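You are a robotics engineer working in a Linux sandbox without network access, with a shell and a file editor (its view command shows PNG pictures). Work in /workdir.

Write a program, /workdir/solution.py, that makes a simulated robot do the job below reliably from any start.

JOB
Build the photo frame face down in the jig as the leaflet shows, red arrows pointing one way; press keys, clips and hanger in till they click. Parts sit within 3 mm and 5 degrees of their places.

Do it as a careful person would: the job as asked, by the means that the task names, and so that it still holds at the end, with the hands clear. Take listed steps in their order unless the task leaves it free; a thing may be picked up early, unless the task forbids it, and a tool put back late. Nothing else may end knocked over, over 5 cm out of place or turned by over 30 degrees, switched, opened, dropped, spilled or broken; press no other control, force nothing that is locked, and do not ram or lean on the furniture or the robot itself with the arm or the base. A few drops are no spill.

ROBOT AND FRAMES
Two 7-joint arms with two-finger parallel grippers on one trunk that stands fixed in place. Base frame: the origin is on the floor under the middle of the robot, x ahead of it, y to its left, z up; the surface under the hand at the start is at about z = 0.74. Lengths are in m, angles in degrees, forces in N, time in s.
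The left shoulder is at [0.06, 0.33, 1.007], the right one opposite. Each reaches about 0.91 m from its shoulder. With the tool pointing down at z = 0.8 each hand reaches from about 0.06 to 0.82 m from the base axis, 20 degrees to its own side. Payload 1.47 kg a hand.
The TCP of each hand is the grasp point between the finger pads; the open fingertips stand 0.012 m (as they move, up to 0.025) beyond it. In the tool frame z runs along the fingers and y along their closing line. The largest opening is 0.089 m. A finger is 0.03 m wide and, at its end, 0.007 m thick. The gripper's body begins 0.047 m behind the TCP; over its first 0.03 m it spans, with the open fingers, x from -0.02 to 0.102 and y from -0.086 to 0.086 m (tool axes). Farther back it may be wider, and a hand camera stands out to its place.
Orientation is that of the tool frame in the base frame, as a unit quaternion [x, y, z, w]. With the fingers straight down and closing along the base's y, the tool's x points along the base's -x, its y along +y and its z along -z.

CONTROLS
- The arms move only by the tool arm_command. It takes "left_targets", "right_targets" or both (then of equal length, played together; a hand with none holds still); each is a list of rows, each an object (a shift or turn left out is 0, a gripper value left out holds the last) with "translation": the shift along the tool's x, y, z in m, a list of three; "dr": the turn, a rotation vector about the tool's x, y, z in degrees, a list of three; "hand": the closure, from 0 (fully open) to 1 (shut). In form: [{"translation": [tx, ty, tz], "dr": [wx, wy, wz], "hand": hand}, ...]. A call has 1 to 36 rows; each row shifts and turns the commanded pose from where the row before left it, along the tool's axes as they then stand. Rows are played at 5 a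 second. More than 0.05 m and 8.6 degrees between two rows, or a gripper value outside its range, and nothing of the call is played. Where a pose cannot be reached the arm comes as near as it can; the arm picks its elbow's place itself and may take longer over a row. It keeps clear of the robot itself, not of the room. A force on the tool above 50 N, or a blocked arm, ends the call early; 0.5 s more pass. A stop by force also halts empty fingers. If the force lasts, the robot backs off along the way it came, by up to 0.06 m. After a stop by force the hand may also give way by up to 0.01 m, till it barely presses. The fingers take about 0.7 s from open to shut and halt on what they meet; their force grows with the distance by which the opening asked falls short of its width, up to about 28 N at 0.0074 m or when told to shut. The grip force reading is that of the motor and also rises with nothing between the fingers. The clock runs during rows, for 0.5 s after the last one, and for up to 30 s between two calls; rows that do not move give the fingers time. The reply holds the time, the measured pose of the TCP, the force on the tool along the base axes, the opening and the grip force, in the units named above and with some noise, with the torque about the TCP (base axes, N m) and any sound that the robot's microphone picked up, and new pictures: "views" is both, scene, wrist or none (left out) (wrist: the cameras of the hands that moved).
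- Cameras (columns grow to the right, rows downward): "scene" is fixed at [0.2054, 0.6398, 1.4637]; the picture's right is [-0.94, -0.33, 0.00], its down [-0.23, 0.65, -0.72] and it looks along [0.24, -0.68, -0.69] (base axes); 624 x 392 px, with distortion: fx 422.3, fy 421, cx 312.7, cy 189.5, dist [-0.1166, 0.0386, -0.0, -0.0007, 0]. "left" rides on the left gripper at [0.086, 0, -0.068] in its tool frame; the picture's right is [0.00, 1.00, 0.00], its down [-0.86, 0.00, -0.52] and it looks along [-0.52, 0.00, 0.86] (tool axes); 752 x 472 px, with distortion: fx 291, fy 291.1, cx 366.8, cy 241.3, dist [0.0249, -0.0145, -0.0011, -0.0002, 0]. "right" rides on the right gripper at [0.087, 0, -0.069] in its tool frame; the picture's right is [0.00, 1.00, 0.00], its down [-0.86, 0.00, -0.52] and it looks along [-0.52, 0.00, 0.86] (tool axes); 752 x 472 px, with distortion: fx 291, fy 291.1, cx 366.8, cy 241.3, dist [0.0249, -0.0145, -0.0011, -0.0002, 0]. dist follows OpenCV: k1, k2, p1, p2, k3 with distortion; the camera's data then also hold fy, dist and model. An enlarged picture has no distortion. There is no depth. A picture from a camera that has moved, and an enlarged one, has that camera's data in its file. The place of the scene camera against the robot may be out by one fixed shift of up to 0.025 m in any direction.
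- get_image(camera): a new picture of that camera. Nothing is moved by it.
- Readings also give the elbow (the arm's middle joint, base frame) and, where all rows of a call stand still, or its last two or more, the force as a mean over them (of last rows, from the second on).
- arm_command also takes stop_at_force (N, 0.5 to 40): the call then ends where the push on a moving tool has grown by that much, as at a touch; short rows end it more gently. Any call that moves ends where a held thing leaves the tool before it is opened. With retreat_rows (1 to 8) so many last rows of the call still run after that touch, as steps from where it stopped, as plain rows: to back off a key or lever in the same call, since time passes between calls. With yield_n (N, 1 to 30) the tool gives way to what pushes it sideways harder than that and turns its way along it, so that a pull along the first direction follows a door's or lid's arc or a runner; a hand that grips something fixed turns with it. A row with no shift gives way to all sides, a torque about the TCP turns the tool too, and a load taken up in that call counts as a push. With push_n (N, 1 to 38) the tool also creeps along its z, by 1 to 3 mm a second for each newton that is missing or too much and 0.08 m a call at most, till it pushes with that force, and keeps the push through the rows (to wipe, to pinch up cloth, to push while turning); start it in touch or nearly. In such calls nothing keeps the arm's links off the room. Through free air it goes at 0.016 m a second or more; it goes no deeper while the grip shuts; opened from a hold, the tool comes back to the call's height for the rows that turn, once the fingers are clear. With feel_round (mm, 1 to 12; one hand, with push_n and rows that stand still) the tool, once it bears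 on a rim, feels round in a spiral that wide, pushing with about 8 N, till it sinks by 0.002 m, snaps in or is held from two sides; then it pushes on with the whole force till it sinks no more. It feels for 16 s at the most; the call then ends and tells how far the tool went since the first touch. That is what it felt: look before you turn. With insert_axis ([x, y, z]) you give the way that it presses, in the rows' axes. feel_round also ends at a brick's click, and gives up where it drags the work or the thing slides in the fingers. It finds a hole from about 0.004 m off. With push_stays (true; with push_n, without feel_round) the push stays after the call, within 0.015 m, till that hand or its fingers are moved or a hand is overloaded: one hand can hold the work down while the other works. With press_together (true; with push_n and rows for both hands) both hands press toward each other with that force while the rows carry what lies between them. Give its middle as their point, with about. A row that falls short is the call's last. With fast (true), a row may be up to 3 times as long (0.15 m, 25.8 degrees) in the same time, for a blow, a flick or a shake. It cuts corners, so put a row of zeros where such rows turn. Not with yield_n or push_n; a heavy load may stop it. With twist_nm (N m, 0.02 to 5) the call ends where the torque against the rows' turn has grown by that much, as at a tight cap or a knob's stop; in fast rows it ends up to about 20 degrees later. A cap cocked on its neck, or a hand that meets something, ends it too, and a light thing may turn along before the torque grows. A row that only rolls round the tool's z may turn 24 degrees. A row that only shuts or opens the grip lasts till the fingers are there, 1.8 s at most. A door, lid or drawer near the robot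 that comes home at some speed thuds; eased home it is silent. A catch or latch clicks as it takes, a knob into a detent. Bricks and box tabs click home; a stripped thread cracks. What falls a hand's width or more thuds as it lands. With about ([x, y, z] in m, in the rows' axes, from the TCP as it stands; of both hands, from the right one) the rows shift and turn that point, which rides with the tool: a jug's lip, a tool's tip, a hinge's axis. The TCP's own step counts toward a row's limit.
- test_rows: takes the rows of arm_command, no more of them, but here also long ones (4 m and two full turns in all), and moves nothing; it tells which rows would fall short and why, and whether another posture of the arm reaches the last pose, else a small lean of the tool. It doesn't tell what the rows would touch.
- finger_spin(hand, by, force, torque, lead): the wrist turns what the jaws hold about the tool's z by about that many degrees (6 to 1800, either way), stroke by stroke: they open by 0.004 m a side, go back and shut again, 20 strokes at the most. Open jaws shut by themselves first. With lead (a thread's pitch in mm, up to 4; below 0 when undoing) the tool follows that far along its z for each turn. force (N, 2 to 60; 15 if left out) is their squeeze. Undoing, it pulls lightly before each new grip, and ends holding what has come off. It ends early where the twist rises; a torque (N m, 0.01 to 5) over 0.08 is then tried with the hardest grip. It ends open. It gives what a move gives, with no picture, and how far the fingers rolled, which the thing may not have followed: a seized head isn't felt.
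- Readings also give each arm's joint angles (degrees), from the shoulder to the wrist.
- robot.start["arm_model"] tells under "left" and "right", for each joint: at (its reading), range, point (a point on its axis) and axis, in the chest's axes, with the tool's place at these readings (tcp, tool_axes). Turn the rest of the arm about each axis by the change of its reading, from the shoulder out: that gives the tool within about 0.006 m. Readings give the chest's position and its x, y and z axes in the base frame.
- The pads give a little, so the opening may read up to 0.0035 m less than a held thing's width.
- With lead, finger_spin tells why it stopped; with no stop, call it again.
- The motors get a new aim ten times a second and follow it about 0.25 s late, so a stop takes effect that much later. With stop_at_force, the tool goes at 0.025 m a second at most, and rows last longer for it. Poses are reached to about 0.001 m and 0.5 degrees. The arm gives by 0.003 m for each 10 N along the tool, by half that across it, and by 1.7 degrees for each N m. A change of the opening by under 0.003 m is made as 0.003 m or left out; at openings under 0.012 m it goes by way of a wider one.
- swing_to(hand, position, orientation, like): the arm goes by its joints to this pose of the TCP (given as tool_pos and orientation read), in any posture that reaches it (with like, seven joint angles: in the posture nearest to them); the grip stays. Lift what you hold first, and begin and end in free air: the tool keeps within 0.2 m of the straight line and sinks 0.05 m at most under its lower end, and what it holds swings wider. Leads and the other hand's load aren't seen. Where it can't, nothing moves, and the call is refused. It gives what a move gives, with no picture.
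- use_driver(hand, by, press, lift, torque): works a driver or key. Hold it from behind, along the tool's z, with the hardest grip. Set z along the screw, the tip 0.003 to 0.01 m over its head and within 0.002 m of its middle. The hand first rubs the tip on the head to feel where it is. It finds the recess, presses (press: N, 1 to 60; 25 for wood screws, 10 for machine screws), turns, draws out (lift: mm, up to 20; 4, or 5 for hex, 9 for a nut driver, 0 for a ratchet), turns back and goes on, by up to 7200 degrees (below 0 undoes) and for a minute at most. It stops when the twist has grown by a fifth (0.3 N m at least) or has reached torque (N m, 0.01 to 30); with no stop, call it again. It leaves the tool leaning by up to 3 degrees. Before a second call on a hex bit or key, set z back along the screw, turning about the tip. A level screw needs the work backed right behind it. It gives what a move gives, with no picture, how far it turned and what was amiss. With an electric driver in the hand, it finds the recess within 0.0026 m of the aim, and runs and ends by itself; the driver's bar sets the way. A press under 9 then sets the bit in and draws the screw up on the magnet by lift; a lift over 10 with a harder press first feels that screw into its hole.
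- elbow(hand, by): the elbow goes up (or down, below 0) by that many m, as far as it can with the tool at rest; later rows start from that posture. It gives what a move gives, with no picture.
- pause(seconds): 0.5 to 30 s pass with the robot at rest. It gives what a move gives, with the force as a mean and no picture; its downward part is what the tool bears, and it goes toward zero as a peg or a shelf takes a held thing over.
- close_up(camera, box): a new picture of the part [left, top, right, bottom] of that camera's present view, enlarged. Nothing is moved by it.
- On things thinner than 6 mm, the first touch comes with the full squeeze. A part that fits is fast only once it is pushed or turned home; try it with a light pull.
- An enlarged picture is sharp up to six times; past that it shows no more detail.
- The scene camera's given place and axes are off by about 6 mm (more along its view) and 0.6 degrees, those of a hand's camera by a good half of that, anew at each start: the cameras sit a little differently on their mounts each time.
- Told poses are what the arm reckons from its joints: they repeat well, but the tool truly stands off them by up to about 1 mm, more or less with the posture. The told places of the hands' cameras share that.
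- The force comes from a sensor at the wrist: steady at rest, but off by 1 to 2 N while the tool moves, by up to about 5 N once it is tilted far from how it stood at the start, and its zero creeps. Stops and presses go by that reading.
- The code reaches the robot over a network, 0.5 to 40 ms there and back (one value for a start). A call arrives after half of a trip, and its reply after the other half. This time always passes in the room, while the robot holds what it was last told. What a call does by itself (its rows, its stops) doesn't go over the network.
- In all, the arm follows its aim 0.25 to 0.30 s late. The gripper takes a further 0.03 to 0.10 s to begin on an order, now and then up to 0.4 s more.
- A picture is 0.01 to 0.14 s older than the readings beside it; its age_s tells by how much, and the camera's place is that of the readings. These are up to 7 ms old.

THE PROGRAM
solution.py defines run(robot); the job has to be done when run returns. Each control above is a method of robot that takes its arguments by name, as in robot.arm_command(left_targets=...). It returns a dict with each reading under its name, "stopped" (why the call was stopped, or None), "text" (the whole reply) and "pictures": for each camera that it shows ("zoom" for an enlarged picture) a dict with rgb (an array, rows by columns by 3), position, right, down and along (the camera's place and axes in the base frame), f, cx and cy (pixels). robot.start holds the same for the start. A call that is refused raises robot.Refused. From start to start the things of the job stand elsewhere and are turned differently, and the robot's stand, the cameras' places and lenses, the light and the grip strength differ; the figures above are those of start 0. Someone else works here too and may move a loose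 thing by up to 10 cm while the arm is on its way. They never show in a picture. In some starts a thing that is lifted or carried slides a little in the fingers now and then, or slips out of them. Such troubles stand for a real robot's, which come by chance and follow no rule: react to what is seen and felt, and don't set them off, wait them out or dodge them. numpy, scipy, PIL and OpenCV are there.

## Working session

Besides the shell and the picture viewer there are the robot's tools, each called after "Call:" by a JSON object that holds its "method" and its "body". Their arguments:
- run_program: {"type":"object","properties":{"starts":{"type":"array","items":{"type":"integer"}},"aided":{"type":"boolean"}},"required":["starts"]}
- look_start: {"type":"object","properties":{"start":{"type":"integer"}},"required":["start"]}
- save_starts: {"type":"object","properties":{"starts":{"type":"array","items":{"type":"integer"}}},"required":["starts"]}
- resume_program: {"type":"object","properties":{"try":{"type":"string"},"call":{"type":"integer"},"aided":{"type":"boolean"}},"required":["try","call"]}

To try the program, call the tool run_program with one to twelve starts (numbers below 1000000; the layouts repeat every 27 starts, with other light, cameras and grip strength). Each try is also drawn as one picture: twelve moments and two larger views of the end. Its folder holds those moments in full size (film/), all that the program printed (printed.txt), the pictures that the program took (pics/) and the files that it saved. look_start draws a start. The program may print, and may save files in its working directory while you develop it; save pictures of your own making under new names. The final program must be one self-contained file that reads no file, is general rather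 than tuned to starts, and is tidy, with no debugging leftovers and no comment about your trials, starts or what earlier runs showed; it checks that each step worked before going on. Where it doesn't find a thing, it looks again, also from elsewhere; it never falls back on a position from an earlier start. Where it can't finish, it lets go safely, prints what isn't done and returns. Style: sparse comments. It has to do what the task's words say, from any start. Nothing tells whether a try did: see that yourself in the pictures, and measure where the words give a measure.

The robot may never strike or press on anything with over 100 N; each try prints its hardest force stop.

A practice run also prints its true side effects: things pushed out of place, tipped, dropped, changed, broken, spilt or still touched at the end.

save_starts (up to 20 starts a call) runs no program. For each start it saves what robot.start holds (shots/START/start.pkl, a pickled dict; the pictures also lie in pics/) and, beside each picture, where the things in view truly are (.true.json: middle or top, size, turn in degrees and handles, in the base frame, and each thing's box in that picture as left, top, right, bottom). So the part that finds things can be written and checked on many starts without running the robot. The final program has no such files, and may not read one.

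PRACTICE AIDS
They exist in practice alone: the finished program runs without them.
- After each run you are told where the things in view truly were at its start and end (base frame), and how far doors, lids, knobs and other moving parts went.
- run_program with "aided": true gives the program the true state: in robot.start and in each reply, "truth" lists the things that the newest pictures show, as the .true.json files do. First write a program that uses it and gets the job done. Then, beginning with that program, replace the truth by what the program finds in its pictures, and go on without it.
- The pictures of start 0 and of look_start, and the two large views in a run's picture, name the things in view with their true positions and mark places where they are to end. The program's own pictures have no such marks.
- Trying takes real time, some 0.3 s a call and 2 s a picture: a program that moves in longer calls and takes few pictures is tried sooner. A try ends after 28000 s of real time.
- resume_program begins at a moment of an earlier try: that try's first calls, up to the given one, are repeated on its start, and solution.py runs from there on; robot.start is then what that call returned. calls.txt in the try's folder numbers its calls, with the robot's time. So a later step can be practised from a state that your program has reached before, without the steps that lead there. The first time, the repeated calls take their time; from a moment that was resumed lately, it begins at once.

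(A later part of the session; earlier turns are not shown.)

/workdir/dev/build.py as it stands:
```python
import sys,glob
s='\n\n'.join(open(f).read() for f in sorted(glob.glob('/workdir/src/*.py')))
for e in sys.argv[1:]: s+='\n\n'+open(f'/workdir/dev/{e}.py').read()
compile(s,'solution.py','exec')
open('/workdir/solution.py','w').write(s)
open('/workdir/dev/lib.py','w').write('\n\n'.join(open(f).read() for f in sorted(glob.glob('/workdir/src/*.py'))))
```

```bash
cd /workdir && cp -r src src_ctx14 && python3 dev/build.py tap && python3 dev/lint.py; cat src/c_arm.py
```

```text
unused run
unused run
no attr set() | lines 2659 longest 120
# ---------------------------------------------------------------- gripper and obstacles

OPEN = 0.0889
HALF_FINGER = 0.015


def fingertip(gap):
    """How far the fingertips stand beyond the TCP; the fingers swing on 55 mm links."""
    return np.sqrt(0.055 ** 2 - (gap / 2 - 0.009) ** 2) - 0.0302


def closure(gap):
    return float(np.clip(1 - gap / OPEN, 0, 1))


def finger_blocks(gap):
    g, t = gap / 2 / MM, fingertip(gap) / MM
    one = [block((-16, 16), (g, g + 7), (t - 41, t)),
           block((-8, 8), (g, g + 14), (t - 48, t - 11)),
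           block((-14, 14), (g + 3, g + 19), (t - 75, t - 38)),
           block((-8, 8), (g + 5, g + 27), (t - 68, t - 48)),
           block((-8, 8), (g + 5, g + 36), (t - 72, t - 55)),
           block((-7, 7), (15, min(86, g + 51)), (-85, max(t - 63 - g / 2, -56)))]
    return [P * [1, side, 1] for P in one for side in (1, -1)]


def hand_blocks(gap):
    return finger_blocks(gap) + [block((-30, 30), (-51, 51), (-85, -46)),
                                 block((-37, 37), (-50, 50), (-150, -80)),
                                 block((-61, -35), (-18, 18), (-120, -80)),
                                 block((70, 110), (-18, 18), (-104, -60)),
                                 block((35, 85), (-7, 7), (-130, -88))]


def skin(P, step):
    """Points on the faces of an upright block."""
    low, high = P.min(0), P.max(0)
    grid = np.stack(np.meshgrid(*[np.linspace(a, b, int(np.ceil((b - a) / step)) + 1)
                                  for a, b in zip(low, high)]), -1).reshape(-1, 3)
    return grid[(np.isclose(grid, low) | np.isclose(grid, high)).any(1)]


@functools.lru_cache(maxsize=300)
def _hand_skin(gap, step):
    return np.vstack([skin(P, step) for P in hand_blocks(gap)])


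def hand_skin(gap, step=0.025):
    return _hand_skin(round(float(gap), 3), step)


@functools.lru_cache(maxsize=300)
def close_skin(gap):
    """Dense points on the fingers' ends, and sparser ones on the rest of the hand."""
    ends, rest = np.vstack([skin(P, 0.0024) for P in finger_blocks(gap)[:4]]), hand_skin(gap, 0.009)
    limit = fingertip(gap) - 0.026
    return ends[ends[:, 2] > limit], rest[rest[:, 2] < limit]


def hand_room(boxes, T, gap):
    """How far the hand at T stays off the boxes; all but the fingers' ends count 3.5 mm nearer."""
    ends, rest = close_skin(round(float(gap), 4))
    near = boxes.distance(apply(T, ends), 0.008).min()
    return near if near < 0 else min(near, boxes.distance(apply(T, rest), 0.0115).min() - 0.0035)


class Boxes:
    """Named obstacles."""

    def __init__(self):
        self.named = {}
        self._all = None

    def put(self, name, T, pieces):
        self.named[name] = [(T @ pose(None, (P.min(0) + P.max(0)) / 2), np.ptp(P, axis=0) / 2) for P in pieces]
        self._all = None
        return self

    def drop(self, name):
        self.named.pop(name, None)
        self._all = None

    def without(self, *names):
        rest = Boxes()
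        rest.named = {k: v for k, v in self.named.items() if k not in names}
        return rest

    def only(self, *names):
        return self.without(*set(self.named).difference(names))

    def sunk(self, name, depth):
        boxes = self.without()
        boxes.named[name] = [(raised(T, -depth), half) for T, half in self.named.get(name, ())]
        return boxes

    def corners(self):
        signs = np.array(list(itertools.product((-1, 1), repeat=3)))
        return [apply(T, signs * half) for boxes in self.named.values() for T, half in boxes]

    def near(self, P, horizon):
        if self._all is None:
            boxes = [b for group in self.named.values() for b in group]
            T, half = np.reshape([b[0] for b in boxes], (-1, 4, 4)), np.reshape([b[1] for b in boxes], (-1, 3))
            self._all = T[:, :3, :3], T[:, :3, 3], half, np.einsum("nij,nj->ni", np.abs(T[:, :3, :3]), half)
        R, centre, half, extent = self._all
        near = ((centre - extent < P.max(0) + horizon) & (centre + extent > P.min(0) - horizon)).all(1)
        return R[near], centre[near, None], half[near, None]

    def distance(self, P, horizon=0.1):
        """Signed distance of each point to the nearest box, at most horizon."""
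        R, centre, half = self.near(P, horizon)
        d = np.abs((P[None] - centre) @ R) - half
        return (norm(np.maximum(d, 0)) + np.minimum(d.max(2), 0)).min(0, initial=horizon)

    def hide(self, eye, P):
        """Which of the points lie behind a box, seen from eye?"""
        R, centre, half = self.near(np.vstack([P, eye]), 0)
        start, ray = (eye - centre) @ R, (P - eye)[None] @ R + 1e-9
        half = np.sign(ray) * np.maximum(half - 0.0004, 0.0002)
        enter, leave = ((-half - start) / ray).max(2), ((half - start) / ray).min(2)
        return ((enter < leave) & (enter > 0) & (enter < 1 - 0.0012 / norm(P - eye))).any(0)


class FingerEdges:
    """Edges of the hand's own fingers, by which its camera's true mount is found."""
    shade = "dark"
    ONE = np.array([[[10, 0, -0.85], [-10, 0, -0.95]], [[-14.5, 0, -5], [-14.45, 0, -18]],
                    [[16.1, 6.95, -9], [16.1, 6.95, -4]], [[16.1, 6, -2.1], [16.1, 3, -2.1]]]) * MM

    def outline(self, view, T, spacing=5):
        one = self.ONE + [0, view.gap / 2, fingertip(view.gap) + 0.00016]
        both = np.vstack([one, one[:, ::-1] * [1, -1, 1]])
        X, n = along_segments(view, T, both[:, 0], both[:, 1], spacing / 2)
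        outer = X[:, 0] > 0.0155
        inside = np.column_stack([0.016 * outer, X[:, 1] + np.sign(X[:, 1]) * np.where(outer, -0.0035, 0.0035),
                                  np.full(len(X), fingertip(view.gap) - 0.012)])
        away = view.project(apply(T, X)) - view.project(apply(T, inside))
        return X, n * np.sign(np.sum(away * n, 1))[:, None]


# ---------------------------------------------------------------- one arm

def subdivide(path, step, degrees):
    out = []
    for A, B in zip(path, path[1:]):
        n = int(max(1, np.ceil(max(norm(A[:3, 3] - B[:3, 3]) / step, angle(A, B) / degrees) - 1e-6)))
        out += [between(A, B, (i + 1) / n) for i in range(n)]
    return out


def sweep(A, B, extra_roll=0):
    """Poses from A to B that lean by the shortest way and roll about the tool's z."""
    pivot = np.cross(A[:3, 2], B[:3, 2])
    lean = unit(pivot) * np.arctan2(norm(pivot), A[:3, 2] @ B[:3, 2])
    rest = (expm(lean) @ A[:3, :3]).T @ B[:3, :3]
    roll = heading(rest[:, 0])
    roll -= extra_roll * np.sign(roll)
    n = int(np.ceil(max(abs(roll), np.degrees(norm(lean)), 1) / 30))
    return [pose(expm(s * lean) @ A[:3, :3] @ turn(EZ, s * roll), A[:3, 3] + s * (B[:3, 3] - A[:3, 3]))
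            for s in np.linspace(0, 1, n + 1)]


class Arm:
    RADII = np.array([0.06] * 9 + [0.052, 0.048, 0.044, 0.044])
    BERTHS = np.array([0.115] * 3 + [0.1, 0.085] + [0.07] * 4 + [0.075, 0.07, 0.055, 0.05])

    def __init__(self, robot, name, room, air):
        self.robot, self.name, self.room, self.air = robot, name, room, air
        self.side = 1 if name == "left" else -1
        self.other = None
        start = robot.start
        model = start["arm_model"][name]
        chest = pose(axes(*np.array(start["chest axes"])[1:]), start["chest position"])
        self.joint_axes = unit(model["axis"]) @ chest[:3, :3].T
        self.joint_points = apply(chest, model["point"])
        self.model_q = np.array(model["at"], float)
        self.model_T = chest @ pose(axes(*np.array(model["tool_axes"])[1:]), model["tcp"])
        self.low, self.high = np.array(model["range"], float).T
        self.shoulder = self.joint_points[0]
        self.held = self.in_hand = None
        self.clicks, self.tried, self.hindered = 0, [], []
        self.read(start)
        self.aim, self.lens = self.T, start["pictures"][name]
        self.mount = self.true_mount = inv(self.T) @ camera_pose(self.lens)

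    def read(self, reply):
        def value(key):
            return np.array(reply[f"{self.name}_{key}"], float)
        self.T = pose(Rotation.from_quat(value("orientation")).as_matrix(), value("tool_pos"))
        self.q, self.force, self.torque = value("joint angles"), value("wrist_force"), value("wrist_torque")
        self.gap = float(value("finger_gap"))
        self.clicks += any(line.startswith("heard") and ("snap" in line or "click" in line)
                           for line in reply.get("text", "").splitlines())

    def share(self, reply):
        self.read(reply)
        self.other.read(reply)

    def outline(self, gap):
        """Points on the hand and on what it holds, in the tool's frame."""
        if self.held is None:
            return hand_skin(gap)
        load = np.vstack([self.held.solid.points, self.held.skin[::60]])
        return np.vstack([hand_skin(gap), apply(self.in_hand, load)])

    def reluctance(self, T):
        """Grows with the way to the grasp pose T and with each try at it; endless once it was hindered twice."""
        tries, hindered = [sum(norm(T[:3, 3] - old[:3, 3]) < 0.008 and angle(T, old) < 15 for old in poses)
                           for poses in (self.tried, self.hindered)]
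        return np.inf if hindered > 1 else 0.5 * (norm(T[:3, 3] - self.shoulder) + tries + hindered)

    # ---- kinematics

    def chain(self, q):
        """Tool pose, Jacobian and joint points at the joint angles q."""
        R, p = np.eye(3), np.zeros(3)
        A, P = np.empty((7, 3)), np.empty((7, 3))
        for i, a in enumerate(np.radians(q - self.model_q)):
            A[i], P[i] = R @ self.joint_axes[i], R @ self.joint_points[i] + p
            R = R @ expm(self.joint_axes[i] * a)
            p = P[i] - R @ self.joint_points[i]
        T = pose(R, p) @ self.model_T
        return T, np.vstack([np.cross(A, T[:3, 3] - P).T, A.T]), P

    def converge(self, q, goal, rounds, tidy=False):
        """Least-motion steps to the goal, as the arm takes them; tidy also brings the elbow up."""
        for i in range(rounds + 1):
            T, J, _ = self.chain(q)
            e = np.r_[goal[:3, 3] - T[:3, 3], cv2.Rodrigues(goal[:3, :3] @ T[:3, :3].T)[0][:, 0]]
            pulling = tidy and i < rounds - 6
            if norm(e[:3]) < 4e-4 and norm(e[3:]) < 3e-3 and not pulling:
                return q
            gain = J.T @ np.linalg.inv(J @ J.T + 1e-4 * np.eye(6))
            dq = np.degrees(gain @ e)
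            if pulling:
                wish = np.clip(q, self.low + 25, self.high - 25) - q
                wish[2] -= 0.5 * q[2]
                dq += 0.5 * (wish - gain @ (J @ wish))
            q = q + dq * min(1, 25 / (np.abs(dq).max() + 1e-9))
            if tidy:
                q[6] = wrap(q[6])
        return None

    def margin(self, q):
        return min((q - self.low).min(), (self.high - q).min())

    def strain(self, q):
        """How awkward a posture is: near the joints' ends, stretched out, or with a low elbow."""
        _, J, P = self.chain(q)
        out = unit(P[4] - P[0])
        bend, top = [unit(v - out * (v @ out)) for v in (P[3] - P[0], EZ)]
        return (ramp(-self.margin(q), -30, 0) ** 2 + ramp(norm(P[4] - P[0]), 0.6, 0.65) ** 2
                + ramp(-np.linalg.svd(J, compute_uv=False)[-1], -0.06, 0) ** 2 + 1.5 * (1 - bend @ top))

    def sound(self, q):
        return q is not None and self.margin(q) > 2 and q[3] > 36

    def balls(self, q):
        """Centres of the balls (RADII) that cover the arm's links; the arms give each other wider BERTHS."""
        T, _, P = self.chain(q)
        return np.vstack([np.linspace(P[0], P[3], 4)[:3], np.linspace(P[3], P[4], 7)[:6], P[4], P[6],
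                          apply(T, [[0, 0, -0.245], [0, 0, -0.2]])])

    def postures(self, T):
        """Sound joint angles for the pose T, the least awkward first."""
        wrist = backed(T, 0.247)[:3, 3] - self.shoulder
        if norm(wrist) > 0.725:
            return []
        found = []
        for roll, pitch in ((0, 60), (70, 70), (-70, 70)):
            seed = np.array([-self.side * heading(wrist), 10, 0, 100, roll, pitch, 0])
            twist = heading((self.chain(seed)[0][:3, :3].T @ T[:3, :3])[:, 0])
            seed[6] = -self.side * twist
            q = self.converge(seed, T, 24, tidy=True)
            if self.sound(q) and all(np.abs(q - known).max() > 20 for known in found) and self.clear_of_base(q, T):
                found.append(q)
            if found and T[2, 2] < -0.9:
                break
        return sorted(found, key=self.strain)

    def clear_of_base(self, q, T):
        balls = self.balls(q)
        column = self.shoulder - np.outer([0.07, 0.14, 0.21], EZ)
        fixed = np.vstack([column, column * [1, -1, 1], balls[:3]])
        upper_arm = self.other.shoulder + np.outer([0, 0.09, 0.18, 0.27], EZ)
        points = apply(T, hand_skin(0.04))
        return (cdist(points, fixed).min() > 0.085 and cdist(balls[9:], fixed).min() > 0.125
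                and cdist(points, upper_arm).min() > 0.15 and cdist(balls, upper_arm).min() > 0.22)

    def links_clear(self, q):
        return (self.air.distance(self.balls(q)[3:]) - self.RADII[3:]).min() > 0.005

    def clear(self, q, T, gap, spacing):
        """Do hand, load and links keep their distance from the bench and the other arm?"""
        points, balls, other = apply(T, self.outline(gap)), self.balls(q), self.other
        if self.air.distance(points, 0.03).min() < spacing or not self.clear_of_base(q, T) or not self.links_clear(q):
            return False
        theirs = other.balls(other.q)
        their_hand = Boxes().put("hand", other.T, hand_blocks(other.gap))
        return ((cdist(balls, theirs) - self.BERTHS - self.BERTHS[:, None]).min() > 0.012
                and (cdist(points, theirs) - self.BERTHS).min() > 0.012
                and (their_hand.distance(balls, 0.2) - self.BERTHS).min() > 0.012
                and their_hand.distance(points, 0.03).min() > spacing)

    def rehearse(self, q, path, gap=None, spacing=0.008):
        """Joint angles after the path, or None; with a gap, also looks for collisions."""
        for A, B in zip(path, path[1:]):
            for T in subdivide([A, B], 0.025, 10):
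                q = self.converge(q, T, 5)
                if not self.sound(q) or (gap is not None and not self.clear(q, T, gap, spacing)):
                    return None
            if not self.clear_of_base(q, B):
                return None
        return q

    def posture_for(self, path):
        """A posture at the path's first pose from which the arm can follow all of it."""
        return next((q for q in self.postures(path[0]) if self.rehearse(q, path) is not None), None)

    def aloft(self, T, way, gap, least=0.0):
        """The pose T, moved along way until hand and load are in free air."""
        points = apply(T, self.outline(gap))
        for d in np.arange(least, 0.25, 0.005):
            if self.air.distance(points + way * d, 0.02).min() > 0.01:
                return shifted(T, way * d)
        raise NoWay(f"no free air over {T[:3, 3].round(3)}")

    # ---- motion

    def play(self, poses, gaps=None, bearing=False, **options):
        """One row for each pose; tells why the arm stopped. A tool that is bearing on something lags its aim."""
        rows = []
        for i, T in enumerate(poses):
            step = inv(poses[i - 1] if i else self.aim) @ T
            rows.append({"translation": step[:3, 3].tolist(), "dr": np.degrees(logm(step)).tolist()})
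            if gaps is not None:
                rows[-1]["hand"] = closure(gaps[i])
        try:
            reply = self.robot.arm_command(**{self.name + "_targets": rows}, **options)
        except self.robot.Refused as refusal:
            raise NoWay(f"{self.name} arm refused: {refusal}") from refusal
        self.share(reply)
        self.aim, stopped = poses[-1], reply["stopped"]
        if stopped or not bearing:
            if stopped or "push_n" in options or norm(self.T[:3, 3] - self.aim[:3, 3]) > 0.004:
                self.aim = pose(self.aim[:3, :3], self.T[:3, 3])
            if angle(self.T, self.aim) > 1.2:
                self.aim = pose(self.T[:3, :3], self.aim[:3, 3])
        if stopped and "left the tool" in stopped:
            self.rest()
            self.check_hold()
            done = self.nearest(poses)
            return self.play(poses[done:], gaps and gaps[done:], bearing, **options)
        return stopped

    def nearest(self, poses):
        return int(np.argmin([norm(T[:3, 3] - self.T[:3, 3]) + angle(T, self.T) * MM for T in poses]))

    def check_hold(self):
        if self.held is not None and self.gap < 0.0009:
            raise Failed(f"the {self.held.name} slipped out")

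    def follow(self, path, gap=None, step=0.03, degrees=7.5, still=0):
        poses = subdivide([self.aim] + list(path), step, degrees)
        poses = [between(self.aim, poses[0], 0.4)] + poses[:-1] + [between(([self.aim] + poses)[-2], poses[-1], 0.7)]
        poses += [path[-1]] * (1 + still)
        for i in range(0, len(poses), 36):
            part = poses[i:i + 36]
            stopped = self.play(part, None if gap is None else [gap] * len(part))
            if stopped:
                raise Failed(f"{self.name} arm stopped: {stopped}")
            if norm(self.T[:3, 3] - part[-1][:3, 3]) > 0.012:
                self.play(subdivide([self.aim] + poses[self.nearest(poses)::-1][:12], step, degrees)[:36])
                raise NoWay(f"{self.name} arm fell short of {part[-1][:3, 3].round(3)}")

    def settle(self, T, tolerance=0.0004, tries=4):
        """Take out what the joints' friction leaves between the tool and the pose T."""
        for i in range(tries):
            miss = T[:3, 3] - self.T[:3, 3]
            if norm(miss) < tolerance and angle(T, self.T) < 0.35:
                return
            R = self.aim[:3, :3] if angle(T, self.T) < 0.35 else T[:3, :3] @ self.T[:3, :3].T @ self.aim[:3, :3]
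            self.play([pose(R, self.aim[:3, 3] + miss * (1 if norm(miss) > 0.0015 else 0.6))])

    def set_gap(self, gap, rows=3):
        self.play([self.aim] * rows, [gap] * rows)

    def rest(self, seconds=0.5):
        self.share(self.robot.pause(seconds=seconds))

    def touch(self, way, force, step=0.001):
        """Go along the vector way until the push has grown by force; tells whether it has."""
        poses = subdivide([self.aim, shifted(self.aim, way)], max(step, norm(way) / 36), 8)
        return bool(self.play(poses, bearing=True, stop_at_force=force))

    def ease(self):
        """Take the load off the tool by aiming it where it is."""
        if norm(self.T[:3, 3] - self.aim[:3, 3]) > 0.0008:
            self.play(subdivide([self.aim, pose(self.aim[:3, :3], self.T[:3, 3])], 0.005, 8), bearing=True)

    def wiggle(self, radius, twist=0.0):
        """From a touch, spiral under a light push, so that what rests on an edge slides off it."""
        start, tips = self.aim, apply(self.aim, EZ * fingertip(self.gap))
        spiral = arc(radius, span=(0, 1080), count=31) * np.linspace(0.4, 1, 31)[:, None]
        poses = [turned(shifted(start, [x, y, -0.003]), turn(EZ, twist * np.sin(0.9 * i)), tips)
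                 for i, (x, y) in enumerate(spiral)]
        self.play(poses + [raised(start, -0.003)], bearing=True)
        self.ease()

    def push(self, force, rows):
        # Under load the arm gives away from its shoulder; the slanted aim makes up for that.
        way = unit(0.34 * unit((self.shoulder - self.T[:3, 3]) * [1, 1, 0]) - EZ)
        self.play([self.aim] * rows, bearing=force > 1, push_n=force, insert_axis=(way @ self.aim[:3, :3]).tolist())

    def push_home(self, clicks):
        """From a touch, push down harder and harder till more clicks than those are heard; then ease off."""
        for force in (13, 22, 30, 38):
            if self.clicks == clicks:
                self.push(force, 6)
        self.push(1, 10)
        return self.clicks > clicks

    def withdraw(self, way):
        """Leave a contact; only in free air does the reading tell where the arm is aimed."""
        self.play(subdivide([self.aim, shifted(self.aim, way)], 0.008, 8))
        self.aim = pose(self.aim[:3, :3], self.T[:3, 3])

    def routes(self, A, B):
        top = max(A[2, 3], B[2, 3])
        for extra_roll in (0, 360):
            yield sweep(A, B, extra_roll)
        for lift, inward in ((0.0, 0), (0.05, 0), (0.06, 0.08), (0.14, 0), (0.14, 0.12)):
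            ends = [shifted(T, [-inward * (T[0, 3] > 0.42), 0, top + lift - T[2, 3]]) for T in (A, B)]
            for extra_roll in (0, 360):
                yield [A] + sweep(*ends, extra_roll) + [B]

    def travel(self, T, then=(), gap=None, step=0.04):
        """Go through free air to T, arriving in a posture from which the poses in then can follow."""
        onward = [T] + list(then)
        best = self.posture_for(onward)
        if best is None:
            raise NoWay(f"{self.name} arm cannot reach {T[:3, 3].round(3)}")
        wide = max(self.gap, gap or 0)
        at_ends = min(self.air.distance(apply(E, self.outline(wide)), 0.03).min() for E in (self.aim, T))
        spacing = min(0.015, at_ends - 0.002)
        fallback = None
        for route in self.routes(self.aim, T):
            q = self.rehearse(self.q, route)
            if q is None or self.rehearse(q, onward) is None or self.rehearse(self.q, route, wide, spacing) is None:
                continue
            if self.strain(q) < self.strain(best) + (0.3 if self.held is None else 0.8):
                return self.follow(route[1:], gap, step)
            fallback = fallback or route
        if self.swing(T, best, wide, spacing):
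            return self.follow([T], gap, step)
        if fallback is None:
            raise NoWay(f"{self.name} arm finds no way to {T[:3, 3].round(3)}")
        self.follow(fallback[1:], gap, step)

    def swing(self, T, goal, gap, spacing):
        """Change posture high above the bench and end above T."""
        for level, inward in ((0.88, 0), (0.95, 0), (0.95, 0.1), (1.05, 0.05), (1.12, 0.15)):
            A, B = [shifted(E, [-inward * (E[0, 3] > 0.42), 0, max(0, level - E[2, 3])]) for E in (self.aim, T)]
            qa, qb = self.rehearse(self.q, [self.aim, A], gap, spacing), self.rehearse(goal, [T, B], gap, spacing)
            if qa is None or qb is None:
                continue
            if all(self.clear(q, self.chain(q)[0], gap, 0.025) for q in np.linspace(qa, qb, 24)):
                self.follow([A])
                try:
                    reply = self.robot.swing_to(hand=self.name, position=B[:3, 3].tolist(), like=qb.tolist(),
                                                orientation=Rotation.from_matrix(B[:3, :3]).as_quat().tolist())
                except self.robot.Refused:
                    continue
                self.share(reply)
                self.aim = B if norm(self.T[:3, 3] - B[:3, 3]) < 0.003 else self.T
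                if reply["stopped"]:
                    raise Failed(f"{self.name} arm stopped: {reply['stopped']}")
                return True
        return False

    # ---- its camera

    def view_of(self, pic):
        """The camera's pose is reckoned from the last reading, as the moves are; so the arm has to be at rest."""
        return View(pic, self.T @ self.true_mount, self.T, self.gap)

    def blockers(self):
        """What may stand in this camera's way: the things on the bench, and the other arm."""
        other = self.other
        links = [P + np.array([[-0.85], [0.85]]) * radius for P, radius in zip(other.balls(other.q), self.RADII)]
        things = self.room.sunk("ground", 0.003)
        return things.put("hand", other.T, hand_blocks(other.gap)).put("links", np.eye(4), links)

    def hide_robot(self, view, grow=3):
        own = finger_blocks(self.gap) + [block((-30, 36), (-51, 51), (-50, -46))]
        view.blockers = self.blockers().put("own", view.tool, own)
        if self.held is not None:
            view.blockers.put("held", view.tool @ self.in_hand, self.held.boxes)
        view.hide([apply(view.tool, P) for P in own], grow)
        return view.hide([apply(self.other.T, P) for P in hand_blocks(self.other.gap)], grow + view.f / 200)

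    def look(self):
        return self.hide_robot(self.view_of(self.robot.get_image(camera=self.name)["pictures"][self.name]))

    def zoom(self, P, span, bare=False):
        """An enlarged picture, at least span metres high, round the point P."""
        d = apply(inv(self.T @ self.true_mount), P)
        size = np.array(self.lens["rgb"].shape[1::-1])
        times = np.clip(size[1] * d[2] ** 2 / (self.lens["f"] * span * norm(d)), 1.05, 6)
        half = size / times / 2
        middle = np.clip(d[:2] / d[2] * self.lens["f"] + [self.lens["cx"], self.lens["cy"]], half, size - half)
        box = [int(round(v)) for v in (*(middle - half), *(middle + half))]
        view = self.view_of(self.robot.close_up(camera=self.name, box=box)["pictures"]["zoom"])
        return view if bare else self.hide_robot(view)

    def eye_pose(self, P, sight, distance, camera_side, slant=20):
        """Tool pose whose camera sees P along sight, the fingers slant degrees off that line."""
        sight = unit(sight)
        R = axes(np.cross(sight, turn(EZ, camera_side)[:, 0]), sight) @ turn(EY, slant)
        return pose(R, P - sight * distance - R @ self.true_mount[:3, 3])

    def vantage(self, P, sight, distance):
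        """Bring the camera to where it sees P along sight; tells whether the arm got there."""
        poses = [self.eye_pose(P, sight, distance, side, slant) for slant in (12, 33) for side in range(5, 360, 30)]
        poses.sort(key=lambda T: angle(T, self.T) / 150 + 2 * T[2, 2])
        options = []
        for T in poses:
            q = self.posture_for([T]) if T[2, 2] < -0.6 and (distance < 0.2 or sight @ T[:3, 2] > 0.95) else None
            if q is not None and self.clear(q, T, OPEN, 0.015):
                options.append((self.strain(q) + angle(T, self.T) / 200 + T[2, 2], T))
                if len(options) == 4 or self.strain(q) < 0.1:
                    break
        for _, T in sorted(options, key=lambda option: option[0]):
            try:
                self.travel(T, gap=OPEN)
            except NoWay:
                continue
            self.rest()
            return True
        return False

    def calibrate(self):
        """Find how the camera truly sits on the hand, from the open fingers in its picture."""
        views = []
        for side in (1, -1):
            tip = apply(self.T, [0.002, side * (self.gap / 2 + 0.002), fingertip(self.gap) - 0.004])
            view = self.zoom(tip, 0.038, bare=True)
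            view.C = self.mount
            views.append(view)
        edges, best = FingerEdges(), (None, 0)
        for shift in sorted(itertools.product((0, -3, 3, -6, 6), repeat=3), key=norm):
            start = pose(None, np.array(shift) * MM)
            T, _ = fit(edges, views, start, (5, 5, 5, 0.2, 0.2, 0.2), (30, 20, 12), slack=1e-3)
            found = fit(edges, views, T, (2, 2, 2, 0.4, 0.4, 0.4), (8, 4, 2, 2), slack=1e-3, within=1)
            best = best_of([best, found])
            if best[1] > 0.85:
                break
        if best[1] > 0.6:
            self.true_mount = inv(best[0]) @ self.mount
        return best[1] > 0.6
```

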